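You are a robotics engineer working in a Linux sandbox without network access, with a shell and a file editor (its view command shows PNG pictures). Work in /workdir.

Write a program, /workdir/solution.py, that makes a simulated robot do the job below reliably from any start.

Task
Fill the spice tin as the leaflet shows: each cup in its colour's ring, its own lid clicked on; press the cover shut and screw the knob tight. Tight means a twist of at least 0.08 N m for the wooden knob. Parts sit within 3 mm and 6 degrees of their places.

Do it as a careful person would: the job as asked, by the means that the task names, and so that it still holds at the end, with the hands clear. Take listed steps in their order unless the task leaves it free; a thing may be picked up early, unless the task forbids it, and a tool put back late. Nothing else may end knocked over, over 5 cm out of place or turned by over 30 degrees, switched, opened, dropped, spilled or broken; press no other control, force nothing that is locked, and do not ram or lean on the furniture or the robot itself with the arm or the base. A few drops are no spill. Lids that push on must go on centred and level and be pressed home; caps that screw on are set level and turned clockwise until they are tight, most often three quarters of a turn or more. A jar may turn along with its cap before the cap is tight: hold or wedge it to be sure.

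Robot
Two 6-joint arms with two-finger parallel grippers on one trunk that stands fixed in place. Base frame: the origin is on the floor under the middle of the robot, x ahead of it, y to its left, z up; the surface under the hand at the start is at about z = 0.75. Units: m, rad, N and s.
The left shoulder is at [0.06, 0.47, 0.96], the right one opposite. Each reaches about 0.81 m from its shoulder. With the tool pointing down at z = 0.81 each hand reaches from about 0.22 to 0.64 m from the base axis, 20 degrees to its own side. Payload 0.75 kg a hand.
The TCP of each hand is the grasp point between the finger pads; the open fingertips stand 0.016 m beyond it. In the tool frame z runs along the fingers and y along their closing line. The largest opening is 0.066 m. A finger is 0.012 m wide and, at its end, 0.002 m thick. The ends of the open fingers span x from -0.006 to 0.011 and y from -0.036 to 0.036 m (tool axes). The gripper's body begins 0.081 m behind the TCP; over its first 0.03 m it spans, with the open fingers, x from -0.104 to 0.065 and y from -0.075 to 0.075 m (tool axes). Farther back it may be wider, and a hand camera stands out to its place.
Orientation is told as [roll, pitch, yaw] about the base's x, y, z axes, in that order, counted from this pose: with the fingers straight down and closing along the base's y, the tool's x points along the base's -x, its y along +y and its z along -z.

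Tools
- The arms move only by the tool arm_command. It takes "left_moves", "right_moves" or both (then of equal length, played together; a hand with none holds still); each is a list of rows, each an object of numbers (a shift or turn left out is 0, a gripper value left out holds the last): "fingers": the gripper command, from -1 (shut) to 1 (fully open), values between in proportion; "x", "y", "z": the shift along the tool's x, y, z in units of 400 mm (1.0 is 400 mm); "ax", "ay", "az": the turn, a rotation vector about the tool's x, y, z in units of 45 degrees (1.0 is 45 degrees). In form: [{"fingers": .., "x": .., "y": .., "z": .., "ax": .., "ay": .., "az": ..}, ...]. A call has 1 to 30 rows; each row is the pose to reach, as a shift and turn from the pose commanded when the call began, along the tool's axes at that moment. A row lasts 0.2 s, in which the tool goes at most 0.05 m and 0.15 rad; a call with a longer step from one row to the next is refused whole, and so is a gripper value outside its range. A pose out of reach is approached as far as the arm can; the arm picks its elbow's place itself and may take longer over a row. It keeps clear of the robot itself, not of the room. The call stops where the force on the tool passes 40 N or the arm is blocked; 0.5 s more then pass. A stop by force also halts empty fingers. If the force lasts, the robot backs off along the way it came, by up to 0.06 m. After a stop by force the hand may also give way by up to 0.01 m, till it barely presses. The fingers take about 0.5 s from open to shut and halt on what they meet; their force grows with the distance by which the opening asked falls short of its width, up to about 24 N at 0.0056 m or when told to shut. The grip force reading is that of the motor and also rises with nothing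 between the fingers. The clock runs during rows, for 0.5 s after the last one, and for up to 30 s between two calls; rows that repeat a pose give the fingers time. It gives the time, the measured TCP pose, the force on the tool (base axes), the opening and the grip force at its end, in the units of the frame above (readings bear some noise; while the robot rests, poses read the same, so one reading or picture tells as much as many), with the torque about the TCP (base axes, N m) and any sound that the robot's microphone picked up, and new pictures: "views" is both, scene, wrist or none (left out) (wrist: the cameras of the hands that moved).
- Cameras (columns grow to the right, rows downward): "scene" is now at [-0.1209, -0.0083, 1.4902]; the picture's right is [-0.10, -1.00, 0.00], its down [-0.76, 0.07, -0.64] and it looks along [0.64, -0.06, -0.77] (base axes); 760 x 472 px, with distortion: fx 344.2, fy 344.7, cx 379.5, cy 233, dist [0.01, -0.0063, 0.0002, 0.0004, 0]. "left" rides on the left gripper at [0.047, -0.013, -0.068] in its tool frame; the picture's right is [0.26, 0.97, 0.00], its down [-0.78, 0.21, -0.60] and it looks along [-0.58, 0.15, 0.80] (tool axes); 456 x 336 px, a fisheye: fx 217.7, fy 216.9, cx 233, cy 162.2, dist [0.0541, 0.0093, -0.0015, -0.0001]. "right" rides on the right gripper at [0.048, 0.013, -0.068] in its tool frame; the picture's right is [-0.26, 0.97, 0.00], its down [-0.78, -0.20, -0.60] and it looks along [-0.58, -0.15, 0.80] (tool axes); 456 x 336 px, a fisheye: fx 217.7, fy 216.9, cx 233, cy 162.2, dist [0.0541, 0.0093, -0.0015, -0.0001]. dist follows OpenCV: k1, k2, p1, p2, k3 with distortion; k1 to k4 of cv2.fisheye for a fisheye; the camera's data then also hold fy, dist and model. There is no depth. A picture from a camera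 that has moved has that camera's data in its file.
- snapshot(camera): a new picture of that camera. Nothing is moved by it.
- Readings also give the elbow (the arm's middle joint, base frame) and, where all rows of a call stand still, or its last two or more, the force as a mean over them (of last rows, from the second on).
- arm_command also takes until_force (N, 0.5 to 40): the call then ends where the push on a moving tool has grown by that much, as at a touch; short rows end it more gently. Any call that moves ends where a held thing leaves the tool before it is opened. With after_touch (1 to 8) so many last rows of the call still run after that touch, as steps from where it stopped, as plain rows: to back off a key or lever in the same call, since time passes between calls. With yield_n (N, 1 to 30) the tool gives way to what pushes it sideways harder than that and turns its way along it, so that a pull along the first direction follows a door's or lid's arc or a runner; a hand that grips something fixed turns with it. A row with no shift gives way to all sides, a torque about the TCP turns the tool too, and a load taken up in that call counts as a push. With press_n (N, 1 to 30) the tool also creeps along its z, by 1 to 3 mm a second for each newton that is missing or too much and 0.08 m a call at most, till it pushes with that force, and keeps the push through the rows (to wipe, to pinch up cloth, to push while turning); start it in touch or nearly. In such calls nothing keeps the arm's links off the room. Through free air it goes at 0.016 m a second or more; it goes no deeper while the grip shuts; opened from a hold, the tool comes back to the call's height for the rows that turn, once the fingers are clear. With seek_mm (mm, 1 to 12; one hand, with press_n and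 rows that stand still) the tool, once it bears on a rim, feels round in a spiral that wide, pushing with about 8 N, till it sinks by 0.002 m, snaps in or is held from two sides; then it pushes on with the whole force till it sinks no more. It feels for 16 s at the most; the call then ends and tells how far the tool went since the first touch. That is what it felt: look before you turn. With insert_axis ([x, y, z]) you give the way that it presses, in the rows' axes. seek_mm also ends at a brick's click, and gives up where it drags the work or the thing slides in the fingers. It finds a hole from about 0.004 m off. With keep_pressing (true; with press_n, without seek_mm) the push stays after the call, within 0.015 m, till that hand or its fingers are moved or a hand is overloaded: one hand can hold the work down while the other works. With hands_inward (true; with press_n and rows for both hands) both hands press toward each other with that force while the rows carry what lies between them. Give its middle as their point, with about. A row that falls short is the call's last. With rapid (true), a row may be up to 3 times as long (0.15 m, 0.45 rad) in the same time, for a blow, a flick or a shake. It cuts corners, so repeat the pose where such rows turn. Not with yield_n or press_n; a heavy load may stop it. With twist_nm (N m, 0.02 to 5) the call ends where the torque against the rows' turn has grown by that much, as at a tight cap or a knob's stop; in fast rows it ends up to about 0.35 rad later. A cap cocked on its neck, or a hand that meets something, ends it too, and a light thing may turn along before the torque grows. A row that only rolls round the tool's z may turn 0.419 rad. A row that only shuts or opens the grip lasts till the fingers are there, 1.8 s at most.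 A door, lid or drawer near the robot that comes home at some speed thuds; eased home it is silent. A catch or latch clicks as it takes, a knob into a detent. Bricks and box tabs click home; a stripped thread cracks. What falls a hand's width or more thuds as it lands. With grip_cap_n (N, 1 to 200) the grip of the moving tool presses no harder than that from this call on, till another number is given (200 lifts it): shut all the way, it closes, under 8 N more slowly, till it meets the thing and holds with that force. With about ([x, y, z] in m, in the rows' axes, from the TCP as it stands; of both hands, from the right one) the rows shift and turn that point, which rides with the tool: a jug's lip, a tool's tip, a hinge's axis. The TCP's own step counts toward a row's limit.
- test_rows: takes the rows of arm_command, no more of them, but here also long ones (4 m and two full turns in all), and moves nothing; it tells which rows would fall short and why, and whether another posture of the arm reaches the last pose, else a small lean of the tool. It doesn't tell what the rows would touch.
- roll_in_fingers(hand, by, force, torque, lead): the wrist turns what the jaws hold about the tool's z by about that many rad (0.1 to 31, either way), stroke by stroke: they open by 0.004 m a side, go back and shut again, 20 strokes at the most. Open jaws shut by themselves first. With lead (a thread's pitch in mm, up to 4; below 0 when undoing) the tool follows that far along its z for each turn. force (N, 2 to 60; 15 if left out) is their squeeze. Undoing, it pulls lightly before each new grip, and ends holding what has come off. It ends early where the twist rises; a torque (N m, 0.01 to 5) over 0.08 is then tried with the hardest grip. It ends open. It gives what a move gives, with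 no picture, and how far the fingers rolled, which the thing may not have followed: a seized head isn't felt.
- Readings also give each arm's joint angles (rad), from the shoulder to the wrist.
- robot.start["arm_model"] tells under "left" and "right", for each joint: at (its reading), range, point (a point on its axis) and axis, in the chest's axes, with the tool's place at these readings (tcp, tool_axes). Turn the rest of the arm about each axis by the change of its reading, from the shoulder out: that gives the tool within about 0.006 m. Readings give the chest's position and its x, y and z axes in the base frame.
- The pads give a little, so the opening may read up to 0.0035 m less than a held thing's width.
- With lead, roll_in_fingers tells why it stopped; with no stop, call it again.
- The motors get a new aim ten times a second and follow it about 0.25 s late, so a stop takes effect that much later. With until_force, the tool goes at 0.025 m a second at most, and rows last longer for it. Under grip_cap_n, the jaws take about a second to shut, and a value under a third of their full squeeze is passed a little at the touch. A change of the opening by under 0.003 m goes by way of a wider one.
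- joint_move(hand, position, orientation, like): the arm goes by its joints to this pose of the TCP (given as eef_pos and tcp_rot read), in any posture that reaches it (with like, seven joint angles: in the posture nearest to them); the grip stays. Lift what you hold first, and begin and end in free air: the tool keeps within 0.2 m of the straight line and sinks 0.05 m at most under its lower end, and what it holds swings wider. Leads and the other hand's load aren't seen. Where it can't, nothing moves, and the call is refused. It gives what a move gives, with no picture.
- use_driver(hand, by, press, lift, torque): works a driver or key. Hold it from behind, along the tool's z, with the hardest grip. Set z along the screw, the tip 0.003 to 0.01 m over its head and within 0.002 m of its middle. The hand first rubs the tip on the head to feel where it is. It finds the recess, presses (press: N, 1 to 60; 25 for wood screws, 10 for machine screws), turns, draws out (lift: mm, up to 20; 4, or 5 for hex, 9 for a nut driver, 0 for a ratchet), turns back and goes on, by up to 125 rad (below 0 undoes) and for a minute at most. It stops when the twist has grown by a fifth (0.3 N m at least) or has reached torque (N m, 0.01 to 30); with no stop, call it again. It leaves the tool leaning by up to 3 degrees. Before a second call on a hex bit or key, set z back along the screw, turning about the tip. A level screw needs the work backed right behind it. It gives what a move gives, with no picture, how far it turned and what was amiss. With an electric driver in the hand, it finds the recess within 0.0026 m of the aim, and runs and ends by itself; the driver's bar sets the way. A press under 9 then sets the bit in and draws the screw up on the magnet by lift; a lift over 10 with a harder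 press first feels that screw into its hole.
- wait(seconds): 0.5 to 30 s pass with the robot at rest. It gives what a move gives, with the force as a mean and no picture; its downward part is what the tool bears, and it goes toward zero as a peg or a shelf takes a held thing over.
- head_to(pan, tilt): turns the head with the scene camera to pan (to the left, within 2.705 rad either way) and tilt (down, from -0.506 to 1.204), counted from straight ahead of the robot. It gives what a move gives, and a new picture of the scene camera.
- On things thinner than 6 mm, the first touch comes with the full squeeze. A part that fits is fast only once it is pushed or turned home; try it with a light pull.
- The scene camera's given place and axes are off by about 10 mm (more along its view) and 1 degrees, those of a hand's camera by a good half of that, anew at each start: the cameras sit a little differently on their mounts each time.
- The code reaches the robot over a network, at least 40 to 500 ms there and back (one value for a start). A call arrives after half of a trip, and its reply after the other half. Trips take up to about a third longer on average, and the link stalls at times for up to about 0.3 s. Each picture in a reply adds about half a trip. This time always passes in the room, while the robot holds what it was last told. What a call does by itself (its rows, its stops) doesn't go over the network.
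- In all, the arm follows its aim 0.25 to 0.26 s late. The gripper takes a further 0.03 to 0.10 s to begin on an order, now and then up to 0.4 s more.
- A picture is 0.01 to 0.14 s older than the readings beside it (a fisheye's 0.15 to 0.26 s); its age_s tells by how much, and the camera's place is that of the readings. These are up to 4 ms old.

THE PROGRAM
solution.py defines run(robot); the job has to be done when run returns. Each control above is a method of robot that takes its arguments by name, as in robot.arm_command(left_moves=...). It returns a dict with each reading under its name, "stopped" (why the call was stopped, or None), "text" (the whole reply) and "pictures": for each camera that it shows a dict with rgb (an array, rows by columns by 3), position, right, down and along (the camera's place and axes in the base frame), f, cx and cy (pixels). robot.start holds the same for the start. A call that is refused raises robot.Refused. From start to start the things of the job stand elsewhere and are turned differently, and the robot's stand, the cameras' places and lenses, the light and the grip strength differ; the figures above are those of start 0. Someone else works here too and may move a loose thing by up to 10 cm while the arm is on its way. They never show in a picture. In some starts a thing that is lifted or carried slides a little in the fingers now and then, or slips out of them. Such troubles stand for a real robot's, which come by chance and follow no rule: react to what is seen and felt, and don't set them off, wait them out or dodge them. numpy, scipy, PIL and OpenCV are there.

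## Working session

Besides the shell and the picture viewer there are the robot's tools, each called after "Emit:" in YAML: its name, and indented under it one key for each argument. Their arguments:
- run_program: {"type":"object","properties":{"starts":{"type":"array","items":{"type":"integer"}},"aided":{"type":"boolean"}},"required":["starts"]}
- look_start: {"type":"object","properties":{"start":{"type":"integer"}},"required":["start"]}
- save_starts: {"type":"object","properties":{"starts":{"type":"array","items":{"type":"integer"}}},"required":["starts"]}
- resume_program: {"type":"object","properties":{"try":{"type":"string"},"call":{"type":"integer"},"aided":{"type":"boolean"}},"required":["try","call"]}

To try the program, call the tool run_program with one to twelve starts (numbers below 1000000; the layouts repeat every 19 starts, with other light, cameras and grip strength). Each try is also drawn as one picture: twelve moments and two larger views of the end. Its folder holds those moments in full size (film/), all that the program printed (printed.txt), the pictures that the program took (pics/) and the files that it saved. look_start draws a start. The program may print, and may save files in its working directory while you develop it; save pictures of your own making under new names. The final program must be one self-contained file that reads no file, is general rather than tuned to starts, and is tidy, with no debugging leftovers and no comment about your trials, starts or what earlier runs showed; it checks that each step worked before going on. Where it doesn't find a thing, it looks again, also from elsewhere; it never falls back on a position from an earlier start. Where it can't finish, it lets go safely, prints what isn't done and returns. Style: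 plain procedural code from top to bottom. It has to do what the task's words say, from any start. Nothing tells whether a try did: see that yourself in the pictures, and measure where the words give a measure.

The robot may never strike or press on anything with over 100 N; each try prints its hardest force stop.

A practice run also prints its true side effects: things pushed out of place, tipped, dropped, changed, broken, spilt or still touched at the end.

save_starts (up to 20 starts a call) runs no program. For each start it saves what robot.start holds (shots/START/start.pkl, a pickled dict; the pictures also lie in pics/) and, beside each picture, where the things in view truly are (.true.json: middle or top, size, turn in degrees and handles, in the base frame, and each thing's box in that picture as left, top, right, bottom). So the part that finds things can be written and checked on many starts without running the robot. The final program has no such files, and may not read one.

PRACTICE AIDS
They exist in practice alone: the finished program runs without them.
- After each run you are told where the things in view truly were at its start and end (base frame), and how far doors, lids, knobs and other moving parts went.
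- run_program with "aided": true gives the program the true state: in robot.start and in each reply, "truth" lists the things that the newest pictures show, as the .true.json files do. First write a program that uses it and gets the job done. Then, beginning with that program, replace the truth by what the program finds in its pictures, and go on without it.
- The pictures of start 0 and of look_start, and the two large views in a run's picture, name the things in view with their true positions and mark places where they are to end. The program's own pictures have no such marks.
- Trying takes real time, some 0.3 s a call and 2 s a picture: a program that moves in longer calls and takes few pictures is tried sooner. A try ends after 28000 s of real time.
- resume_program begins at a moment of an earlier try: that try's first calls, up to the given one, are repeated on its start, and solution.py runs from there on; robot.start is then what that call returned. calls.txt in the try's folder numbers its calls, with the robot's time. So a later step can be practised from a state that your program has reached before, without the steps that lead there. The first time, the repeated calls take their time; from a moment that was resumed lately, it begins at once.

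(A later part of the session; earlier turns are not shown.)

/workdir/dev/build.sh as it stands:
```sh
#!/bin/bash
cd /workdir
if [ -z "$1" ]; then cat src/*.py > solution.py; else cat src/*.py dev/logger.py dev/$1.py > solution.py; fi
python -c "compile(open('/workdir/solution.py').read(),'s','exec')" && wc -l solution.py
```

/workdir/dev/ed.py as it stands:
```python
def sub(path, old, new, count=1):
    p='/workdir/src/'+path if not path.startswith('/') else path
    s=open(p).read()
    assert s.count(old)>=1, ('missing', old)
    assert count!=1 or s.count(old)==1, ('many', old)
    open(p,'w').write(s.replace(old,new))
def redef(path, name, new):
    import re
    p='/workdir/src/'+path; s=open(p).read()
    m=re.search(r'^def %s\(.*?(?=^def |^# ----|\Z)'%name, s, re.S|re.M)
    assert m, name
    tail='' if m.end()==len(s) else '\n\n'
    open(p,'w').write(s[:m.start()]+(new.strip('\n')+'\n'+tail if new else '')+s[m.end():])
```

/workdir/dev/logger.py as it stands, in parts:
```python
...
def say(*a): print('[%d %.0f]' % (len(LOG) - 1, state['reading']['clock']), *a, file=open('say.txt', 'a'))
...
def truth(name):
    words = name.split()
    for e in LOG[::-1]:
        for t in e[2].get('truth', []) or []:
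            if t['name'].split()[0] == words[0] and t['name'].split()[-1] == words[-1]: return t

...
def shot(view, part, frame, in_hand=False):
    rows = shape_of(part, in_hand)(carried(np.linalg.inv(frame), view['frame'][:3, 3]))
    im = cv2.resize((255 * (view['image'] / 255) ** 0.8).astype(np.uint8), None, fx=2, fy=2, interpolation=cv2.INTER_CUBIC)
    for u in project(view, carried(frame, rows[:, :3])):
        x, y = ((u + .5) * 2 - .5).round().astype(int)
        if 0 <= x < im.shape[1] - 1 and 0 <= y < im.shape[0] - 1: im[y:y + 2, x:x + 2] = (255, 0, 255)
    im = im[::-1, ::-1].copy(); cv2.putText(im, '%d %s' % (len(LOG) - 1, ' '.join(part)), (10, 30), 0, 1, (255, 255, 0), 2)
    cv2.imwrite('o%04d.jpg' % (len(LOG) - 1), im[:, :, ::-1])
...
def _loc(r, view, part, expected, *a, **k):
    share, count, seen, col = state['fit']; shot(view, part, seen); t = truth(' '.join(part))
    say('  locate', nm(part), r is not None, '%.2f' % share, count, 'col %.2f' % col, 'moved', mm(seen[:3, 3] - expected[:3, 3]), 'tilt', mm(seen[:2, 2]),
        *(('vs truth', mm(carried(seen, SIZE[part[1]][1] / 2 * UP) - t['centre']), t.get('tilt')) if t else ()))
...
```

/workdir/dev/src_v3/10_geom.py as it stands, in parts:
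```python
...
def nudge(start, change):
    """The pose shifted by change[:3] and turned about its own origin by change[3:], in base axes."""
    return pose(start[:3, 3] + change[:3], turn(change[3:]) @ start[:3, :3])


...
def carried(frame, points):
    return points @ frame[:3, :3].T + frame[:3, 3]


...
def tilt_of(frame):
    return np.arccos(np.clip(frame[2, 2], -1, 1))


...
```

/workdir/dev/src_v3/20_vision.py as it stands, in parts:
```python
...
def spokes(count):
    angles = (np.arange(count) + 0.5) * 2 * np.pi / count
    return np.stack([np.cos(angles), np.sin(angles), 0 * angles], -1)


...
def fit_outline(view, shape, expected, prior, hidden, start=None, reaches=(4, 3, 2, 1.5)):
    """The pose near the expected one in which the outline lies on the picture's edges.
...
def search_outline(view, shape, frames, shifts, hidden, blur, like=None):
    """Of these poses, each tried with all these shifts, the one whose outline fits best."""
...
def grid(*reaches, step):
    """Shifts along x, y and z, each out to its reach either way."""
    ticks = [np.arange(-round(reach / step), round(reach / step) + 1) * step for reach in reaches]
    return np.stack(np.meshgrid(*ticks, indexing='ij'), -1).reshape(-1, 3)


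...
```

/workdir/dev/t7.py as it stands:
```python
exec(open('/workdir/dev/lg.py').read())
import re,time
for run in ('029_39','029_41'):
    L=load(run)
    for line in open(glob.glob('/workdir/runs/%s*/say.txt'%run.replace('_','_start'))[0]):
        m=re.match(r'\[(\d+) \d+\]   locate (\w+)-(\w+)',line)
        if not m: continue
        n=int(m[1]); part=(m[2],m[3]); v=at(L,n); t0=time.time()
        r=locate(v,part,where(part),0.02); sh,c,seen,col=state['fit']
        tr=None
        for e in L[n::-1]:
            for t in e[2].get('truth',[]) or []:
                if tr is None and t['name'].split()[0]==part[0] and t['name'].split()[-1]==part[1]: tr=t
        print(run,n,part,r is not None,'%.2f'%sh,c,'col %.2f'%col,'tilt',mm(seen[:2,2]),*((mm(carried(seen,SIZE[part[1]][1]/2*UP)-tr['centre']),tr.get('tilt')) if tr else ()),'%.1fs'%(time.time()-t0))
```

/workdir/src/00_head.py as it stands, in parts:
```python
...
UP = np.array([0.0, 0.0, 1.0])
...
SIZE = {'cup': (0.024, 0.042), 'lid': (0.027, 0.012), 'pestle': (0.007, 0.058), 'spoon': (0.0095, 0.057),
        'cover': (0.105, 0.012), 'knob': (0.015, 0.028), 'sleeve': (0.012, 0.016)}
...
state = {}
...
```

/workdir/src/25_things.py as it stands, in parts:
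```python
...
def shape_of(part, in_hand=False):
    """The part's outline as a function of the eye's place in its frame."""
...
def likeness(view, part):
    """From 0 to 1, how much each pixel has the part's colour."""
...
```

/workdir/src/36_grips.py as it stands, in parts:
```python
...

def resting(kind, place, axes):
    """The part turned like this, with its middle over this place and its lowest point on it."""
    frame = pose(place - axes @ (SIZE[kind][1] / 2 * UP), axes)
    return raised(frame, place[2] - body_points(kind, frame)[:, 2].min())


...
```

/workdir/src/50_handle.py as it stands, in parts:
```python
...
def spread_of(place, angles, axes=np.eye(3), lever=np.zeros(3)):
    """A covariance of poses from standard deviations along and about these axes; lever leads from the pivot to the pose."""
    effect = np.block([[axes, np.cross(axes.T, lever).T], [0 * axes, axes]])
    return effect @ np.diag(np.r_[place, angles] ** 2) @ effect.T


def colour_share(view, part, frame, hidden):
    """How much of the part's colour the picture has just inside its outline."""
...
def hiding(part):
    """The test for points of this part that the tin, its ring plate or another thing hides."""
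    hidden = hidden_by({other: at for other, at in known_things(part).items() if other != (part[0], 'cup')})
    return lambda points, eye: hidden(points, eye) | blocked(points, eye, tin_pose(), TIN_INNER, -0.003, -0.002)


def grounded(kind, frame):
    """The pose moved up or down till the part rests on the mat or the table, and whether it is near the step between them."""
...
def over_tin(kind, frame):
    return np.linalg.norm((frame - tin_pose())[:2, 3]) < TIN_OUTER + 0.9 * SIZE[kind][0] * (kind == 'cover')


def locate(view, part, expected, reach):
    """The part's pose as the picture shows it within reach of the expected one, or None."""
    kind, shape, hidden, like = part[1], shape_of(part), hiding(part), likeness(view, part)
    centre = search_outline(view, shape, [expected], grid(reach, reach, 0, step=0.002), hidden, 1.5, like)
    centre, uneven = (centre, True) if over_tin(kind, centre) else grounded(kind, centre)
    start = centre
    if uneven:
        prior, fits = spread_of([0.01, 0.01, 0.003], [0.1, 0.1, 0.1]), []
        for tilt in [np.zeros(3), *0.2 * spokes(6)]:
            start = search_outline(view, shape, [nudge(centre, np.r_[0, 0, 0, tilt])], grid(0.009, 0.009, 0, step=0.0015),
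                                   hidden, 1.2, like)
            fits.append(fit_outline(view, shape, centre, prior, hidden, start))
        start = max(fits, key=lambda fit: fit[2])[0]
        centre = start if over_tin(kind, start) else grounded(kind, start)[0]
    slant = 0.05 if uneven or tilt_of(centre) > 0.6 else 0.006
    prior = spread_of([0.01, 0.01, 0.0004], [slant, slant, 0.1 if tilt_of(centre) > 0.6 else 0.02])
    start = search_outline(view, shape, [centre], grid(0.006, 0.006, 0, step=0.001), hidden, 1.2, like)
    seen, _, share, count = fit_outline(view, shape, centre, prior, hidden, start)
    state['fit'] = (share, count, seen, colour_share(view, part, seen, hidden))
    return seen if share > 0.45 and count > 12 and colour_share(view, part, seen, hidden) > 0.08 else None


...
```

```bash
cd /workdir && python - <<'E'
exec(open('/workdir/dev/ed.py').read())
redef('50_handle.py','locate','''
def locate(view, part, expected, reach):
    """The part's pose as the picture shows it within reach of the expected one, or None."""
    kind, shape, hidden, like = part[1], shape_of(part), hiding(part), likeness(view, part)
    centre = search_outline(view, shape, [expected], grid(reach, reach, 0, step=0.002), hidden, 1.5, like)
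    centre, uneven = (centre, True) if over_tin(kind, centre) else grounded(kind, centre)
    slant, fits = 0.1 if uneven or tilt_of(centre) > 0.6 else 0.008, []
    prior = spread_of([0.01, 0.01, 0.0007 if part[0] == 'brass' else 0.003], [slant, slant, 0.1 if slant > 0.01 else 0.02])
    for tilt in [np.zeros(3)] + list(0.2 * spokes(6)) * int(uneven):
        start = search_outline(view, shape, [nudge(centre, np.r_[0, 0, 0, tilt])], grid(0.009, 0.009, 0, step=0.0015),
                               hidden, 1.2, like)
        fits.append(fit_outline(view, shape, centre, prior, hidden, start))
    seen, _, share, count = max(fits, key=lambda fit: fit[2])
    state['fit'] = (share, count, seen, colour_share(view, part, seen, hidden))
    if share < 0.5 or count < 12 or colour_share(view, part, seen, hidden) < 0.08:
        return None
    if over_tin(kind, seen):
        return seen
    rest, ray = grounded(kind, seen)[0], middle_of(kind, seen) - view['frame'][:3, 3]
    return nudge(rest, np.r_[ray[:2] * (rest - seen)[2, 3] / ray[2], 0, 0, 0, 0])
''')
sub('36_grips.py','''def resting(kind''','''def middle_of(kind, frame):
    return carried(frame, SIZE[kind][1] / 2 * UP)


def resting(kind''')
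sub('/workdir/dev/t7.py',"sh,c,seen,col=state['fit']","sh,c,seen,col=state['fit']; seen=seen if r is None else r")
sub('/workdir/dev/logger.py',"shot(view, part, seen); t = truth(' '.join(part))","shot(view, part, seen); t = truth(' '.join(part)); seen = seen if r is None else r")
E
python dev/t7.py | cut -c5-120 | awk 'NR%2==0 || /knob|cover| 1[0-9] /'
```

```text
39 54 ('brass', 'spoon') True 0.69 24 col 0.67 tilt [ 0. -0.] [ 0.9 -3.1  0.7] 0 0.1s
39 102 ('yellow', 'cup') True 0.77 86 col 0.53 tilt [-0. -0.] [ 1.8 -2.8 -0.2] 0 0.1s
39 126 ('brown', 'cup') True 0.68 76 col 0.66 tilt [ 13.8 227.4] [ 2.7 -1.8 -1.6] 18 0.2s
39 164 ('red', 'cup') True 0.81 87 col 0.25 tilt [ 0. -0.] [ 0.7 -2.7 -0.1] 0 0.1s
39 215 ('blue', 'cup') True 0.81 91 col 0.40 tilt [ 0. -0.] [ 1.9 -2.9 -0.3] 0 0.1s
39 265 ('black', 'lid') True 0.86 82 col 0.49 tilt [ 0. -0.] [ 1.6 -3.1 -0.2] 0 0.1s
39 272 ('yellow', 'lid') True 0.81 77 col 0.84 tilt [-0. -0.] [-1.8 -0.7 -0.2] 0 0.1s
39 276 ('yellow', 'lid') True 0.80 76 col 0.83 tilt [-0. -0.] [-2.1 -1.2 -0.2] 0 0.1s
39 312 ('red', 'lid') True 0.89 86 col 0.50 tilt [-0. -0.] [-0.5 -1.4 -0.2] 0 0.1s
39 344 ('green', 'lid') True 0.87 82 col 0.84 tilt [-0. -0.] [-1.1 -1.9 -0.1] 0 0.1s
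39 369 ('blue', 'lid') True 0.78 75 col 0.71 tilt [ 0. -0.] [ 2.  -2.4  0.2] 0 0.1s
39 373 ('blue', 'lid') True 0.81 78 col 0.79 tilt [ 0. -0.] [ 2.4 -2.9  0.2] 0 0.1s
39 400 ('orange', 'lid') True 0.78 75 col 0.41 tilt [-0. -0.] [ 0.8 -2.   0.3] 0 0.1s
39 402 ('steel', 'cover') True 0.78 125 col 1.00 tilt [-0. -0.] 0.0s
39 427 ('wooden', 'knob') True 0.82 70 col 0.54 tilt [  8.6 -15.9] 0.2s
39 504 ('wooden', 'knob') False 0.26 24 col 0.48 tilt [-0.1 -0.2] 0.1s
41 34 ('brass', 'pestle') True 0.81 58 col 0.69 tilt [-0. -0.] [-0.5 -7.3  0.7] 0 0.1s
41 79 ('black', 'cup') True 0.66 73 col 0.33 tilt [ 10.4 281.2] [ 3.6 -6.4  0.7] 17 0.2s
41 133 ('brown', 'cup') True 0.88 85 col 0.39 tilt [ 0. -0.] [ 1.4 -5.4  1.1] 0 0.1s
41 206 ('green', 'cup') True 0.89 97 col 0.41 tilt [  6.2 264.9] [ 2.6 -4.6  2. ] 16 0.2s
41 245 ('blue', 'cup') True 0.90 101 col 0.34 tilt [-0. -0.] [ 1.5 -3.4  1.8] 0 0.1s
41 293 ('yellow', 'lid') True 0.92 91 col 0.57 tilt [-0. -0.] [-0.5 -1.5  1.3] 0 0.1s
41 297 ('yellow', 'lid') True 0.72 68 col 0.66 tilt [-0. -0.] [-0.8 -3.5  1.3] 0 0.1s
41 315 ('yellow', 'lid') True 0.93 92 col 0.54 tilt [ 0. -0.] [-1.8 -3.5  1.4] 0 0.1s
41 322 ('yellow', 'lid') True 0.92 59 col 0.88 tilt [ 0. -0.] [-1.8 -3.8  1.4] 0 0.1s
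41 359 ('brown', 'lid') True 0.88 87 col 0.50 tilt [123.  128.5] [ 4.  -6.6  0.7] 11 0.1s
41 361 ('brown', 'lid') True 0.95 100 col 0.56 tilt [131.6 134.7] [ 3.5 -7.2  1. ] 11 0.2s
41 398 ('red', 'lid') True 0.86 80 col 0.87 tilt [-0. -0.] [-1.3 -4.   1.1] 0 0.1s
41 402 ('green', 'lid') True 0.88 83 col 0.87 tilt [ 0. -0.] [-1.  -3.7  1.1] 0 0.1s
41 427 ('blue', 'lid') True 0.90 87 col 0.72 tilt [-0. -0.] [ 3.6 -4.9  1. ] 0 0.1s
41 451 ('orange', 'lid') True 0.88 84 col 0.79 tilt [ 0. -0.] [-1.2 -3.7  1. ] 0 0.1s
41 456 ('orange', 'lid') True 0.82 77 col 0.36 tilt [ 0. -0.] [ 0.1 -3.   1. ] 0 0.1s
41 460 ('steel', 'cover') True 0.58 87 col 1.00 tilt [ 0. -0.] 0.0s
41 501 ('wooden', 'knob') True 0.64 61 col 0.56 tilt [ 0. -0.] 0.1s
41 503 ('wooden', 'knob') True 0.75 62 col 0.54 tilt [ 0. -0.] 0.1s
```

```bash
cd /workdir && dev/build.sh full && du -sh runs && df -h /workdir | tail -1 && free -g | head -2
```

```text
1752 solution.py
1.6G	runs
/dev/vda        252G  3.2G   79G   4% /
               total        used        free      shared  buff/cache   available
Mem:               3           0           3           0           0           3
```

Emit:
run_program:
  starts: [57,59,60,61,63,64,65,66,68,69,72,74]
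  aided: true

```text
start 57: the program ran to its end; ended at 1585 s after 786 calls; force stops 0; side effects: none; picture: runs/030_start57/film.png
truly, at the start (base frame, m): green spice cup middle [0.462, 0.377, 0.776], turned -63.0 degrees; brown spice cup middle [0.604, 0.342, 0.779], turned -73.0 degrees; yellow spice cup middle [0.49, 0.11, 0.779], turned -90.0 degrees; red spice cup middle [0.33, 0.11, 0.779], turned -90.0 degrees; blue spice cup middle [0.49, 0.29, 0.779], turned -90.0 degrees; orange spice cup middle [0.41, 0.11, 0.779], turned -90.0 degrees; black spice cup middle [0.46, 0.182, 0.779], turned 34.0 degrees; brass spice spoon middle [0.57, 0.29, 0.786], turned -90.0 degrees; brass pestle middle [0.57, 0.11, 0.787], turned -90.0 degrees; green cup lid middle [0.304, -0.283, 0.764], turned -176.0 degrees; brown cup lid middle [0.33, 0.2, 0.764], turned -90.0 degrees; yellow cup lid middle [0.325, -0.49, 0.762], turned -28.0 degrees; red cup lid middle [0.33, -0.36, 0.764], turned -90.0 degrees; blue cup lid middle [0.314, 0.325, 0.764], turned -169.0 degrees; orange cup lid middle [0.451, -0.211, 0.764], turned 9.0 degrees; black cup lid middle [0.57, 0.2, 0.764], turned -90.0 degrees
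truly, at the end (base frame, m): tin cover middle [0.444, -0.066, 0.832], turned -89.0 degrees; wooden knob middle [0.444, -0.066, 0.856], turned 164.0 degrees
orange cup: it is not where it was
wooden knob: it is not on its stud
wooden knob: it is not to be found
wooden knob: it is not to be found
wooden knob: it is not to be found
wooden knob: it is not to be found
wooden knob: it is not to be found
The tin is filled, shut and screwed tight.

start 59: the program ran to its end; ended at 1432 s after 865 calls; force stops 0; side effects: none; picture: runs/030_start59/film.png
truly, at the start (base frame, m): green spice cup middle [0.41, 0.1, 0.779], turned -90.0 degrees; brown spice cup middle [0.33, 0.19, 0.779], turned -90.0 degrees; yellow spice cup middle [0.507, 0.274, 0.776], turned -29.0 degrees; red spice cup middle [0.514, 0.011, 0.779], turned 151.0 degrees; blue spice cup middle [0.431, 0.271, 0.777], turned 2.0 degrees; orange spice cup middle [0.327, 0.031, 0.779], turned 170.0 degrees; black spice cup middle [0.49, 0.1, 0.779], turned -90.0 degrees; brass spice spoon middle [0.57, 0.19, 0.786], turned -90.0 degrees; brass pestle middle [0.57, 0.01, 0.787], turned -90.0 degrees; green cup lid middle [0.417, -0.321, 0.764], turned -137.0 degrees; brown cup lid middle [0.595, 0.251, 0.763], turned 25.0 degrees; yellow cup lid middle [0.33, -0.54, 0.764], turned -90.0 degrees; red cup lid middle [0.33, -0.46, 0.764], turned -90.0 degrees; blue cup lid middle [0.507, 0.176, 0.764], turned 6.0 degrees; orange cup lid middle [0.334, -0.333, 0.764], turned -87.0 degrees; black cup lid middle [0.588, 0.14, 0.764], turned 88.0 degrees
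truly, at the end (base frame, m): green spice cup middle [0.443, -0.225, 0.783], turned 97.0 degrees; brown spice cup middle [0.5, -0.193, 0.783], turned 149.0 degrees; yellow spice cup middle [0.501, -0.129, 0.783], turned -106.0 degrees; blue spice cup middle [0.389, -0.128, 0.783], turned 39.0 degrees; orange spice cup middle [0.388, -0.192, 0.783], turned 13.0 degrees; black spice cup middle [0.444, -0.16, 0.783], turned -135.0 degrees; brass spice spoon middle [0.273, 0.135, 0.753], turned -167.0 degrees; brass pestle middle [0.403, -0.085, 0.791], turned -9.0 degrees; green cup lid middle [0.443, -0.225, 0.804], turned -100.0 degrees; brown cup lid middle [0.5, -0.193, 0.804], turned 53.0 degrees; yellow cup lid middle [0.501, -0.129, 0.804], turned -47.0 degrees; red cup lid middle [0.446, -0.096, 0.804], turned -166.0 degrees; blue cup lid middle [0.389, -0.128, 0.804], turned -128.0 degrees; orange cup lid middle [0.388, -0.192, 0.804], turned -86.0 degrees; black cup lid middle [0.444, -0.16, 0.804], turned -10.0 degrees; tin cover middle [0.444, -0.161, 0.833], turned 123.0 degrees
brass spoon: the fingers did not get hold of it
brass spoon: it is not where it was
brass spoon: the fingers did not get hold of it
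brass spoon: the fingers did not get hold of it
brass spoon: the fingers did not get hold of it
black cup: the fingers did not get hold of it
brown lid: it is not where it was
The tin is filled, shut and screwed tight.

start 60: the program ran to its end; ended at 1045 s after 619 calls; force stops 0; side effects: none; picture: runs/030_start60/film.png
truly, at the start (base frame, m): green spice cup middle [0.366, 0.422, 0.776], turned -52.0 degrees; brown spice cup middle [0.482, 0.257, 0.779], turned 29.0 degrees; yellow spice cup middle [0.49, 0.16, 0.779], turned -90.0 degrees; red spice cup middle [0.33, 0.16, 0.779], turned -90.0 degrees; blue spice cup middle [0.327, 0.293, 0.779], turned -169.0 degrees; orange spice cup middle [0.403, 0.21, 0.779], turned 165.0 degrees; black spice cup middle [0.531, 0.421, 0.777], turned 4.0 degrees; brass spice spoon middle [0.57, 0.34, 0.786], turned -90.0 degrees; brass pestle middle [0.57, 0.16, 0.787], turned -90.0 degrees; green cup lid middle [0.421, -0.184, 0.764], turned -149.0 degrees; brown cup lid middle [0.612, 0.406, 0.761], turned 100.0 degrees; yellow cup lid middle [0.309, -0.383, 0.764], turned 100.0 degrees; red cup lid middle [0.33, -0.31, 0.764], turned -90.0 degrees; blue cup lid middle [0.41, 0.34, 0.764], turned -90.0 degrees; orange cup lid middle [0.323, -0.185, 0.764], turned -175.0 degrees; black cup lid middle [0.57, 0.25, 0.764], turned -90.0 degrees
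truly, at the end (base frame, m): green spice cup middle [0.433, -0.074, 0.783], turned 119.0 degrees; brown spice cup middle [0.489, -0.043, 0.783], turned 58.0 degrees; yellow spice cup middle [0.49, 0.021, 0.783], turned -3.0 degrees; red spice cup middle [0.435, 0.054, 0.783], turned 60.0 degrees; orange spice cup middle [0.378, -0.041, 0.783], turned 19.0 degrees; black spice cup middle [0.434, -0.01, 0.783], turned 3.0 degrees; brass spice spoon middle [0.39, -0.084, 0.79], turned -95.0 degrees; brass pestle middle [0.392, 0.064, 0.791], turned 67.0 degrees; green cup lid middle [0.433, -0.074, 0.804], turned 60.0 degrees; brown cup lid middle [0.489, -0.043, 0.804], turned 31.0 degrees; yellow cup lid middle [0.49, 0.021, 0.804], turned -72.0 degrees; red cup lid middle [0.435, 0.054, 0.804], turned -150.0 degrees; blue cup lid middle [0.379, 0.023, 0.804], turned -113.0 degrees; orange cup lid middle [0.378, -0.041, 0.804], turned -167.0 degrees; black cup lid middle [0.434, -0.01, 0.804], turned -98.0 degrees; tin cover middle [0.434, -0.01, 0.832], turned 169.0 degrees
The tin is filled, shut and screwed tight.

start 61: the program ran to its end; ended at 1143 s after 673 calls; force stops 0; side effects: none; picture: runs/030_start61/film.png
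truly, at the start (base frame, m): green spice cup middle [0.362, 0.406, 0.779], turned 128.0 degrees; brown spice cup middle [0.28, 0.34, 0.779], turned -90.0 degrees; yellow spice cup middle [0.44, 0.16, 0.779], turned -90.0 degrees; red spice cup middle [0.28, 0.192, 0.779], turned -37.0 degrees; blue spice cup middle [0.435, 0.291, 0.779], turned 71.0 degrees; orange spice cup middle [0.258, 0.055, 0.779], turned -94.0 degrees; black spice cup middle [0.495, 0.408, 0.779], turned 92.0 degrees; brass spice spoon middle [0.52, 0.34, 0.786], turned -90.0 degrees; brass pestle middle [0.52, 0.16, 0.787], turned -90.0 degrees; green cup lid middle [0.363, -0.178, 0.764], turned 14.0 degrees; brown cup lid middle [0.357, 0.291, 0.764], turned 100.0 degrees; yellow cup lid middle [0.278, -0.408, 0.764], turned -93.0 degrees; red cup lid middle [0.26, -0.322, 0.764], turned 5.0 degrees; blue cup lid middle [0.262, 0.405, 0.764], turned 92.0 degrees; orange cup lid middle [0.28, -0.15, 0.764], turned -90.0 degrees; black cup lid middle [0.52, 0.25, 0.764], turned -90.0 degrees
truly, at the end (base frame, m): tin cover middle [0.398, -0.008, 0.833], turned 78.0 degrees; wooden knob middle [0.605, -0.109, 0.764], turned -162.0 degrees; marker pen middle [0.667, -0.603, 0.759], turned -110.0 degrees
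wooden knob: it is not to be found
wooden knob: it is not to be found
wooden knob: it is not to be found
wooden knob: it is not to be found
wooden knob: it is not to be found
wooden knob: it is not to be found
The tin is filled, shut and screwed tight.

start 63: the program ran to its end; ended at 2469 s after 1233 calls; force stops 4, the hardest at 40 N; side effects: spice cinnamon lid on the floor; picture: runs/030_start63/film.png
truly, at the start (base frame, m): green spice cup middle [0.317, 0.32, 0.777], turned 145.0 degrees; brown spice cup middle [0.33, 0.24, 0.779], turned -90.0 degrees; yellow spice cup middle [0.5, 0.038, 0.779], turned -156.0 degrees; red spice cup middle [0.316, 0.062, 0.779], turned -84.0 degrees; blue spice cup middle [0.487, 0.322, 0.776], turned -164.0 degrees; orange spice cup middle [0.405, 0.107, 0.779], turned -24.0 degrees; black spice cup middle [0.49, 0.15, 0.779], turned -90.0 degrees; brass spice spoon middle [0.57, 0.24, 0.786], turned -90.0 degrees; brass pestle middle [0.57, 0.06, 0.787], turned -90.0 degrees; green cup lid middle [0.354, -0.318, 0.764], turned 9.0 degrees; brown cup lid middle [0.33, 0.15, 0.764], turned -90.0 degrees; yellow cup lid middle [0.327, -0.535, 0.763], turned -75.0 degrees; red cup lid middle [0.336, -0.421, 0.764], turned -47.0 degrees; blue cup lid middle [0.596, 0.312, 0.762], turned -148.0 degrees; orange cup lid middle [0.431, -0.282, 0.764], turned 17.0 degrees; black cup lid middle [0.57, 0.15, 0.764], turned -90.0 degrees
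truly, at the end (base frame, m): blue spice cup middle [0.338, -0.004, 0.779], turned 135.0 degrees; brass spice spoon middle [0.293, -0.051, 0.761], turned 150.0 degrees; blue cup lid middle [0.597, 0.312, 0.762], turned -147.0 degrees; black cup lid middle [0.329, -0.009, 0.806], turned -97.0 degrees; tin cover middle [0.454, -0.111, 0.833], turned -121.0 degrees; wooden knob middle [0.298, -0.007, 0.772], turned -77.0 degrees
brass spoon: it is not where it was
brass spoon: the fingers did not get hold of it
brass spoon: it is not where it was
brass spoon: the fingers did not get hold of it
brass spoon: it is not where it was
black cup: it slipped out of the fingers
green cup: it is not to be made out in the fingers
green cup: it is not where it was
blue cup: it is not where it was
blue cup: it is not where it was
blue cup: it is not where it was
blue cup: it is not where it was
blue cup: it is not where it was
black lid: it is not where it was
black lid: it is not where it was
black lid: it is not where it was
black lid: it is not where it was
black lid: it is not where it was
yellow lid: it is not where it was
brown lid: it is not where it was
brown lid: it is not where it was
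brown lid: it is not where it was
brown lid: it is not where it was
brown lid: it is not where it was
wooden knob: it is not where it was
wooden knob: it is not where it was
wooden knob: it is not where it was
wooden knob: it is not where it was
wooden knob: it is not where it was
The tin is filled, shut and screwed tight.

start 64: the program ran to its end; ended at 1159 s after 620 calls; force stops 0; side effects: none; picture: runs/030_start64/film.png
truly, at the start (base frame, m): green spice cup middle [0.337, 0.422, 0.776], turned -149.0 degrees; brown spice cup middle [0.28, 0.34, 0.779], turned -90.0 degrees; yellow spice cup middle [0.44, 0.16, 0.779], turned -90.0 degrees; red spice cup middle [0.28, 0.16, 0.779], turned -90.0 degrees; blue spice cup middle [0.433, 0.382, 0.779], turned 127.0 degrees; orange spice cup middle [0.363, 0.214, 0.779], turned 3.0 degrees; black spice cup middle [0.44, 0.25, 0.779], turned -90.0 degrees; brass spice spoon middle [0.52, 0.34, 0.786], turned -90.0 degrees; brass pestle middle [0.52, 0.16, 0.787], turned -90.0 degrees; green cup lid middle [0.28, -0.23, 0.764], turned -90.0 degrees; brown cup lid middle [0.28, 0.25, 0.764], turned -90.0 degrees; yellow cup lid middle [0.29, -0.421, 0.764], turned -171.0 degrees; red cup lid middle [0.28, -0.31, 0.764], turned -90.0 degrees; blue cup lid middle [0.529, 0.396, 0.764], turned -15.0 degrees; orange cup lid middle [0.28, -0.15, 0.764], turned -90.0 degrees; black cup lid middle [0.52, 0.25, 0.764], turned -90.0 degrees
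truly, at the end (base frame, m): green spice cup middle [0.4, -0.076, 0.783], turned 31.0 degrees; brown spice cup middle [0.456, -0.043, 0.783], turned 0.0 degrees; yellow spice cup middle [0.455, 0.02, 0.783], turned -16.0 degrees; red spice cup middle [0.4, 0.051, 0.783], turned -1.0 degrees; orange spice cup middle [0.346, -0.045, 0.783], turned -12.0 degrees; black spice cup middle [0.4, -0.012, 0.783], turned -112.0 degrees; brass pestle middle [0.357, 0.062, 0.791], turned -98.0 degrees; green cup lid middle [0.4, -0.076, 0.804], turned -67.0 degrees; brown cup lid middle [0.456, -0.043, 0.804], turned 8.0 degrees; yellow cup lid middle [0.455, 0.02, 0.804], turned 135.0 degrees; red cup lid middle [0.4, 0.051, 0.804], turned 155.0 degrees; blue cup lid middle [0.344, 0.02, 0.804], turned -78.0 degrees; orange cup lid middle [0.346, -0.045, 0.804], turned -96.0 degrees; black cup lid middle [0.4, -0.012, 0.804], turned -105.0 degrees; tin cover middle [0.4, -0.012, 0.832], turned 88.0 degrees; wooden knob middle [0.4, -0.012, 0.854], turned -3.0 degrees
brown cup: the fingers did not get hold of it
The tin is filled, shut and screwed tight.

start 65: the program ran to its end; ended at 1126 s after 634 calls; force stops 0; side effects: none; picture: runs/030_start65/film.png
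truly, at the start (base frame, m): green spice cup middle [0.39, 0.178, 0.779], turned -10.0 degrees; brown spice cup middle [0.346, 0.37, 0.777], turned -127.0 degrees; yellow spice cup middle [0.406, 0.103, 0.779], turned -153.0 degrees; red spice cup middle [0.253, 0.006, 0.779], turned 166.0 degrees; blue spice cup middle [0.437, 0.34, 0.779], turned 68.0 degrees; orange spice cup middle [0.288, 0.122, 0.779], turned 60.0 degrees; black spice cup middle [0.457, 0.235, 0.779], turned -2.0 degrees; brass spice spoon middle [0.52, 0.29, 0.786], turned -90.0 degrees; brass pestle middle [0.52, 0.11, 0.787], turned -90.0 degrees; green cup lid middle [0.28, -0.28, 0.764], turned -90.0 degrees; brown cup lid middle [0.28, 0.2, 0.764], turned -90.0 degrees; yellow cup lid middle [0.274, -0.472, 0.764], turned 67.0 degrees; red cup lid middle [0.28, -0.36, 0.764], turned -90.0 degrees; blue cup lid middle [0.29, 0.281, 0.764], turned -28.0 degrees; orange cup lid middle [0.366, -0.212, 0.764], turned 67.0 degrees; black cup lid middle [0.557, 0.364, 0.761], turned -147.0 degrees
truly, at the end (base frame, m): green spice cup middle [0.396, -0.132, 0.783], turned 20.0 degrees; brown spice cup middle [0.452, -0.1, 0.783], turned -89.0 degrees; yellow spice cup middle [0.453, -0.037, 0.783], turned 169.0 degrees; red spice cup middle [0.397, -0.004, 0.783], turned 126.0 degrees; orange spice cup middle [0.341, -0.1, 0.783], turned 60.0 degrees; black spice cup middle [0.457, 0.235, 0.779], turned -2.0 degrees; brass pestle middle [0.355, 0.006, 0.791], turned 121.0 degrees; green cup lid middle [0.396, -0.132, 0.804], turned -128.0 degrees; brown cup lid middle [0.452, -0.1, 0.804], turned -173.0 degrees; yellow cup lid middle [0.453, -0.037, 0.804], turned -151.0 degrees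; red cup lid middle [0.397, -0.004, 0.804], turned 164.0 degrees; blue cup lid middle [0.342, -0.035, 0.804], turned -36.0 degrees; black cup lid middle [0.558, 0.364, 0.761], turned -146.0 degrees; tin cover middle [0.397, -0.068, 0.832], turned 142.0 degrees; wooden knob middle [0.397, -0.068, 0.854], turned -65.0 degrees
black cup: it is not where it was
black cup: it is not where it was
black cup: it is not where it was
black cup: it is not to be found
black cup: it is not where it was
black cup: it is not where it was
The tin is filled, shut and screwed tight.

start 66: the program ran to its end; ended at 1458 s after 924 calls; force stops 0; side effects: none; picture: runs/030_start66/film.png
truly, at the start (base frame, m): green spice cup middle [0.365, 0.185, 0.779], turned -59.0 degrees; brown spice cup middle [0.287, 0.329, 0.779], turned 168.0 degrees; yellow spice cup middle [0.348, 0.11, 0.779], turned 9.0 degrees; red spice cup middle [0.28, 0.11, 0.779], turned -90.0 degrees; blue spice cup middle [0.386, 0.377, 0.776], turned 145.0 degrees; orange spice cup middle [0.523, 0.171, 0.779], turned 105.0 degrees; black spice cup middle [0.442, 0.087, 0.779], turned 30.0 degrees; brass spice spoon middle [0.52, 0.29, 0.786], turned -90.0 degrees; brass pestle middle [0.52, 0.11, 0.787], turned -90.0 degrees; green cup lid middle [0.315, -0.225, 0.764], turned 75.0 degrees; brown cup lid middle [0.28, 0.2, 0.764], turned -90.0 degrees; yellow cup lid middle [0.274, -0.465, 0.764], turned 42.0 degrees; red cup lid middle [0.28, -0.36, 0.764], turned -90.0 degrees; blue cup lid middle [0.36, 0.29, 0.764], turned -90.0 degrees; orange cup lid middle [0.489, -0.212, 0.764], turned 0.0 degrees; black cup lid middle [0.495, 0.367, 0.762], turned -64.0 degrees
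truly, at the end (base frame, m): tin cover middle [0.39, -0.065, 0.832], turned -7.0 degrees; wooden knob middle [0.39, -0.065, 0.854], turned 35.0 degrees
black lid: it does not sit in its place
black lid: it is not to be found
black lid: it is not to be found
black lid: it is not to be found
black lid: it is not to be found
black lid: it is not to be found
brown lid: it does not go into its place
green lid: it does not go into its place
The tin is filled, shut and screwed tight.

start 68: the program ran to its end; ended at 1344 s after 681 calls; force stops 0; side effects: none; picture: runs/030_start68/film.png
truly, at the start (base frame, m): green spice cup middle [0.253, 0.07, 0.779], turned -88.0 degrees; brown spice cup middle [0.28, 0.39, 0.779], turned -90.0 degrees; yellow spice cup middle [0.258, 0.296, 0.779], turned 93.0 degrees; red spice cup middle [0.363, 0.378, 0.779], turned 14.0 degrees; blue spice cup middle [0.484, 0.459, 0.779], turned -171.0 degrees; orange spice cup middle [0.42, 0.183, 0.779], turned 94.0 degrees; black spice cup middle [0.44, 0.3, 0.779], turned -90.0 degrees; brass spice spoon middle [0.52, 0.39, 0.786], turned -90.0 degrees; brass pestle middle [0.52, 0.21, 0.787], turned -90.0 degrees; green cup lid middle [0.28, -0.18, 0.764], turned -90.0 degrees; brown cup lid middle [0.258, 0.224, 0.764], turned 103.0 degrees; yellow cup lid middle [0.287, -0.384, 0.763], turned 74.0 degrees; red cup lid middle [0.28, -0.26, 0.764], turned -90.0 degrees; blue cup lid middle [0.334, 0.466, 0.763], turned -59.0 degrees; orange cup lid middle [0.28, -0.1, 0.764], turned -90.0 degrees; black cup lid middle [0.52, 0.3, 0.764], turned -90.0 degrees
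truly, at the end (base frame, m): tin cover middle [0.396, 0.046, 0.832], turned -10.0 degrees; wooden knob middle [0.396, 0.046, 0.854], turned 108.0 degrees; marker pen middle [0.667, -0.553, 0.759], turned -110.0 degrees
wooden knob: it is not on its stud
wooden knob: it is not to be found
wooden knob: it is not to be found
wooden knob: it is not to be found
wooden knob: it is not to be found
wooden knob: it is not to be found
The tin is filled, shut and screwed tight.

start 69: the program ran to its end; ended at 1219 s after 702 calls; force stops 0; side effects: none; picture: runs/030_start69/film.png
truly, at the start (base frame, m): green spice cup middle [0.31, 0.15, 0.779], turned -90.0 degrees; brown spice cup middle [0.211, 0.25, 0.779], turned 171.0 degrees; yellow spice cup middle [0.39, 0.06, 0.779], turned -90.0 degrees; red spice cup middle [0.205, 0.062, 0.779], turned 110.0 degrees; blue spice cup middle [0.407, 0.327, 0.776], turned -114.0 degrees; orange spice cup middle [0.283, 0.045, 0.779], turned 119.0 degrees; black spice cup middle [0.527, 0.307, 0.776], turned -130.0 degrees; brass spice spoon middle [0.47, 0.24, 0.786], turned -90.0 degrees; brass pestle middle [0.47, 0.06, 0.787], turned -90.0 degrees; green cup lid middle [0.23, -0.33, 0.764], turned -90.0 degrees; brown cup lid middle [0.23, 0.15, 0.764], turned -90.0 degrees; yellow cup lid middle [0.24, -0.509, 0.764], turned -81.0 degrees; red cup lid middle [0.246, -0.404, 0.764], turned 3.0 degrees; blue cup lid middle [0.298, 0.313, 0.763], turned 33.0 degrees; orange cup lid middle [0.36, -0.269, 0.764], turned 63.0 degrees; black cup lid middle [0.459, 0.133, 0.764], turned 103.0 degrees
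truly, at the end (base frame, m): tin cover middle [0.349, -0.108, 0.832], turned -136.0 degrees; wooden knob middle [0.619, -0.256, 0.764], turned -119.0 degrees; spice tin middle [0.349, -0.108, 0.791], turned -91.0 degrees; cream work board middle [0.35, -0.11, 0.762], turned -90.0 degrees; marker pen middle [0.617, -0.703, 0.759], turned -110.0 degrees
black cup: it slipped out of the fingers
steel cover: it slipped out of the fingers
steel cover: the right arm stopped in row 1 (right hand): the held thing left the tool; the commanded pose is now the measured one
wooden knob: it is not to be found
wooden knob: it is not to be found
wooden knob: it is not to be found
wooden knob: it is not to be found
wooden knob: it is not to be found
wooden knob: it is not to be found
The tin is filled, shut and screwed tight.

start 72: the program crashed; ended at 3554 s after 1846 calls; force stops 36, the hardest at 60 N; side effects: spice spoon on the floor; picture: runs/030_start72/film.png
truly, at the start (base frame, m): green spice cup middle [0.46, 0.15, 0.779], turned -90.0 degrees; brown spice cup middle [0.429, 0.322, 0.776], turned -108.0 degrees; yellow spice cup middle [0.542, 0.044, 0.779], turned 3.0 degrees; red spice cup middle [0.38, 0.06, 0.779], turned -90.0 degrees; blue spice cup middle [0.547, 0.218, 0.779], turned -2.0 degrees; orange spice cup middle [0.357, -0.02, 0.779], turned 87.0 degrees; black spice cup middle [0.586, 0.326, 0.776], turned -13.0 degrees; brass spice spoon middle [0.62, 0.24, 0.786], turned -90.0 degrees; brass pestle middle [0.62, 0.06, 0.787], turned -90.0 degrees; green cup lid middle [0.38, -0.33, 0.764], turned -90.0 degrees; brown cup lid middle [0.362, 0.235, 0.764], turned 128.0 degrees; yellow cup lid middle [0.365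, -0.51, 0.764], turned -4.0 degrees; red cup lid middle [0.38, -0.41, 0.764], turned -90.0 degrees; blue cup lid middle [0.46, 0.24, 0.764], turned -90.0 degrees; orange cup lid middle [0.38, -0.25, 0.764], turned -90.0 degrees; black cup lid middle [0.565, 0.138, 0.764], turned -61.0 degrees
truly, at the end (base frame, m): green spice cup middle [0.45, -0.264, 0.783], turned 95.0 degrees; brown spice cup middle [0.501, -0.224, 0.783], turned 95.0 degrees; yellow spice cup middle [0.491, -0.161, 0.783], turned 4.0 degrees; red spice cup middle [0.433, -0.137, 0.783], turned -37.0 degrees; blue spice cup middle [0.382, -0.175, 0.783], turned 42.0 degrees; orange spice cup middle [0.39, -0.239, 0.783], turned 64.0 degrees; black spice cup middle [0.442, -0.199, 0.783], turned -42.0 degrees; brass spice spoon middle [0.231, -0.182, 0.003], turned 179.0 degrees; brass pestle middle [0.389, -0.133, 0.791], turned 40.0 degrees; green cup lid middle [0.389, -0.327, 0.764], turned -91.0 degrees; brown cup lid middle [0.35, 0.01, 0.775], turned 107.0 degrees; yellow cup lid middle [0.367, -0.509, 0.764], turned -4.0 degrees; red cup lid middle [0.382, -0.409, 0.764], turned -90.0 degrees; blue cup lid middle [0.353, 0.004, 0.787], turned -119.0 degrees; orange cup lid middle [0.347, -0.29, 0.764], turned -99.0 degrees; black cup lid middle [0.35, 0.002, 0.764], turned -89.0 degrees
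 get hold of it
green lid: the fingers did not get hold of it
green lid: the fingers did not get hold of it
green lid: the fingers did not get hold of it
green lid: the fingers did not get hold of it
green lid: the fingers did not get hold of it
blue lid: it is not where it was
blue lid: it is not where it was
blue lid: it is not where it was
blue lid: it is not where it was
blue lid: it is not where it was
orange lid: the fingers did not get hold of it
orange lid: the fingers did not get hold of it
orange lid: the fingers did not get hold of it
orange lid: the fingers did not get hold of it
orange lid: the fingers did not get hold of it
orange lid: the fingers did not get hold of it
steel cover: the fingers did not get hold of it
steel cover: the fingers did not get hold of it
steel cover: the fingers did not get hold of it
steel cover: the fingers did not get hold of it
steel cover: the fingers did not get hold of it
steel cover: the fingers did not get hold of it
wooden knob: it is not to be found
wooden knob: it is not to be found
wooden knob: it is not to be found
wooden knob: it is not to be found
wooden knob: it is not to be found
wooden knob: it is not to be found
Traceback (most recent call last):
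  File "solution.py", line 1748, in run
    job(Logged(robot))
    ~~~^^^^^^^^^^^^^^^
  File "solution.py", line 1643, in run
    slide_tin((mat_pose() - tin_pose())[:3, 3])
    ~~~~~~~~~^^^^^^^^^^^^^^^^^^^^^^^^^^^^^^^^^^
  File "solution.py", line 1680, in g
    r = f(*a, **k)
  File "solution.py", line 1561, in slide_tin
    hand, grip = grip_on_top(part)
                 ~~~~~~~~~~~^^^^^^
  File "solution.py", line 1554, in grip_on_top
    cost, (hand, lean), yaw = min((cost, key, yaw) for key, (cost, yaw) in holds(part, where(part), 0.014).items())
                                                                           ~~~~~^^^^^^^^^^^^^^^^^^^^^^^^^^
  File "solution.py", line 1030, in holds
    kind, things, result = part[1], things_round(part, frame), {}
                                    ~~~~~~~~~~~~^^^^^^^^^^^^^
  File "solution.py", line 997, in things_round
    if np.linalg.norm((at - frame)[:2, 3]) < 0.15 + SIZE[other[1]][0]
                       ~~~^~~~~~~
TypeError: unsupported operand type(s) for -: 'float' and 'NoneType'

start 74: the program ran to its end; ended at 1533 s after 842 calls; force stops 0; side effects: none; picture: runs/030_start74/film.png
truly, at the start (base frame, m): green spice cup middle [0.41, 0.3, 0.779], turned -90.0 degrees; brown spice cup middle [0.426, 0.377, 0.779], turned -4.0 degrees; yellow spice cup middle [0.49, 0.21, 0.779], turned -90.0 degrees; red spice cup middle [0.308, 0.188, 0.779], turned 32.0 degrees; blue spice cup middle [0.577, 0.469, 0.777], turned -159.0 degrees; orange spice cup middle [0.394, 0.181, 0.779], turned -4.0 degrees; black spice cup middle [0.475, 0.304, 0.779], turned -167.0 degrees; brass spice spoon middle [0.57, 0.39, 0.786], turned -90.0 degrees; brass pestle middle [0.57, 0.21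, 0.787], turned -90.0 degrees; green cup lid middle [0.33, -0.18, 0.764], turned -90.0 degrees; brown cup lid middle [0.331, 0.365, 0.764], turned -120.0 degrees; yellow cup lid middle [0.377, -0.351, 0.764], turned -27.0 degrees; red cup lid middle [0.458, -0.242, 0.764], turned 26.0 degrees; blue cup lid middle [0.382, 0.463, 0.763], turned 92.0 degrees; orange cup lid middle [0.33, -0.1, 0.764], turned -90.0 degrees; black cup lid middle [0.559, 0.314, 0.764], turned -43.0 degrees
truly, at the end (base frame, m): green spice cup middle [0.45, -0.024, 0.783], turned -106.0 degrees; brown spice cup middle [0.504, 0.01, 0.783], turned 33.0 degrees; yellow spice cup middle [0.504, 0.073, 0.783], turned -31.0 degrees; red spice cup middle [0.449, 0.105, 0.783], turned 115.0 degrees; orange spice cup middle [0.394, 0.008, 0.783], turned -34.0 degrees; black spice cup middle [0.449, 0.041, 0.783], turned 170.0 degrees; brass spice spoon middle [0.407, -0.034, 0.79], turned -92.0 degrees; brass pestle middle [0.406, 0.115, 0.791], turned 52.0 degrees; green cup lid middle [0.45, -0.024, 0.804], turned 113.0 degrees; brown cup lid middle [0.504, 0.01, 0.804], turned 112.0 degrees; yellow cup lid middle [0.504, 0.073, 0.804], turned 48.0 degrees; red cup lid middle [0.449, 0.105, 0.804], turned -19.0 degrees; blue cup lid middle [0.393, 0.073, 0.804], turned 85.0 degrees; orange cup lid middle [0.394, 0.008, 0.804], turned -157.0 degrees; black cup lid middle [0.449, 0.041, 0.804], turned -35.0 degrees; tin cover middle [0.63, -0.216, 0.774], turned -172.0 degrees
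black lid: it does not sit in its place
black lid: it is not to be found
black lid: it is not to be found
black lid: it is not to be found
black lid: it is not to be found
black lid: it is not to be found
steel cover: the fingers did not get hold of it
steel cover: it is not where it was
steel cover: it is not where it was
steel cover: it is not where it was
steel cover: it is not where it was
steel cover: it is not where it was
wooden knob: it is not on its stud
wooden knob: it is not to be found
wooden knob: it is not to be found
wooden knob: it is not to be found
wooden knob: it is not to be found
The tin is filled, shut and screwed tight.
```

```bash
cd /workdir; cat > dev/ev.sh <<'E'
#!/bin/bash
# usage: ev.sh 030_57 from to [grep -v pattern]
f=$(ls -d runs/${1/_/_start})/say.txt
awk -v a=$2 -v b=$3 '{n=substr($1,2)+0} n>=a && n<=b' $f | grep -v "${4:-    tin\|ADVANCE}" | sed "s/'//g; s/take_//g; s/ stopover: None//; s/  */ /g; s/\[ /[/g; s/stops so far.*//" | uniq -f2 | cut -c1-${5:-170}
E
chmod +x dev/ev.sh; for s in 57 59 60 61 63 64 65 66 68 69 72 74; do echo == $s; grep "PRINT\|SKIPPED\|heard: [^s]\|NONE" runs/030_start$s/say.txt | grep -v "to be found\|SKIPPED" | cut -c1-90 | awk '{k=$0; sub(/^\[[0-9]+ [0-9]+\]/,"",k); if(k!=p) print; p=k}' | head -12; done
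```

```text
== 57
[311 618] PRINT orange cup: it is not where it was
[641 1255]    ! arm_command None heard: pop
[669 1317] PRINT wooden knob: it is not on its stud
[785 1579] PRINT The tin is filled, shut and screwed tight.
== 59
[86 165] PRINT brass spoon: the fingers did not get hold of it
[117 220] PRINT brass spoon: it is not where it was
[151 280] PRINT brass spoon: the fingers did not get hold of it
[234 418] PRINT black cup: the fingers did not get hold of it
[547 899] PRINT brown lid: it is not where it was
[864 1428] PRINT The tin is filled, shut and screwed tight.
== 60
[554 906]    ! arm_command None heard: pop
[617 1037] PRINT The tin is filled, shut and screwed tight.
== 61
[672 1137] PRINT The tin is filled, shut and screwed tight.
== 63
[95 206] PRINT brass spoon: it is not where it was
[132 272] PRINT brass spoon: the fingers did not get hold of it
[163 329] PRINT brass spoon: it is not where it was
[197 392] PRINT brass spoon: the fingers did not get hold of it
[228 449] PRINT brass spoon: it is not where it was
[236 468] PRINT black cup: it slipped out of the fingers
[408 769]    in hand green-cup NONE 0.40/0.31 35 slid [ -21.2   -1.     4.1    0.4 -437.6 
[408 769] PRINT green cup: it is not to be made out in the fingers
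[425 791] PRINT green cup: it is not where it was
[501 934] PRINT blue cup: it is not where it was
[682 1298] PRINT black lid: it is not where it was
[813 1597] PRINT yellow lid: it is not where it was
== 64
[138 266] PRINT brown cup: the fingers did not get hold of it
[513 908]    ! arm_command None heard: pop
[618 1149] PRINT The tin is filled, shut and screwed tight.
== 65
[79 155] PRINT black cup: it is not where it was
[561 965]    ! arm_command None heard: pop
[633 1120] PRINT The tin is filled, shut and screwed tight.
== 66
[304 477] PRINT black lid: it does not sit in its place
[518 840] PRINT brown lid: it does not go into its place
[657 1024] PRINT green lid: it does not go into its place
[853 1312]    ! arm_command None heard: pop
[923 1452] PRINT The tin is filled, shut and screwed tight.
== 68
[476 868]    ! arm_command None heard: pop
[564 1084] PRINT wooden knob: it is not on its stud
[680 1337] PRINT The tin is filled, shut and screwed tight.
== 69
[90 183] PRINT black cup: it slipped out of the fingers
[509 858] PRINT steel cover: it slipped out of the fingers
[510 859] PRINT steel cover: the right arm stopped in row 1 (right hand): the held thing l
[701 1214] PRINT The tin is filled, shut and screwed tight.
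== 72
[109 228] PRINT brass spoon: it slipped out of the fingers
[123 259]    ! arm_command None heard: thud, thud, thud
[134 284] PRINT brass spoon: it is not where it was
[160 341] PRINT brass spoon: no hand can reach it
[432 787] PRINT black lid: the fingers did not get hold of it
[573 1061] PRINT yellow lid: the fingers did not get hold of it
[762 1410] PRINT brown lid: the fingers did not get hold of it
[903 1682] PRINT red lid: the fingers did not get hold of it
[1066 1978] PRINT green lid: the fingers did not get hold of it
[1246 2328] PRINT blue lid: it is not where it was
[1379 2640] PRINT orange lid: the fingers did not get hold of it
[1539 2939] PRINT steel cover: the fingers did not get hold of it
== 74
[275 439] PRINT black lid: it does not sit in its place
[580 997] PRINT steel cover: the fingers did not get hold of it
[605 1048] PRINT steel cover: it is not where it was
[748 1342] PRINT wooden knob: it is not on its stud
[841 1527] PRINT The tin is filled, shut and screwed tight.
```

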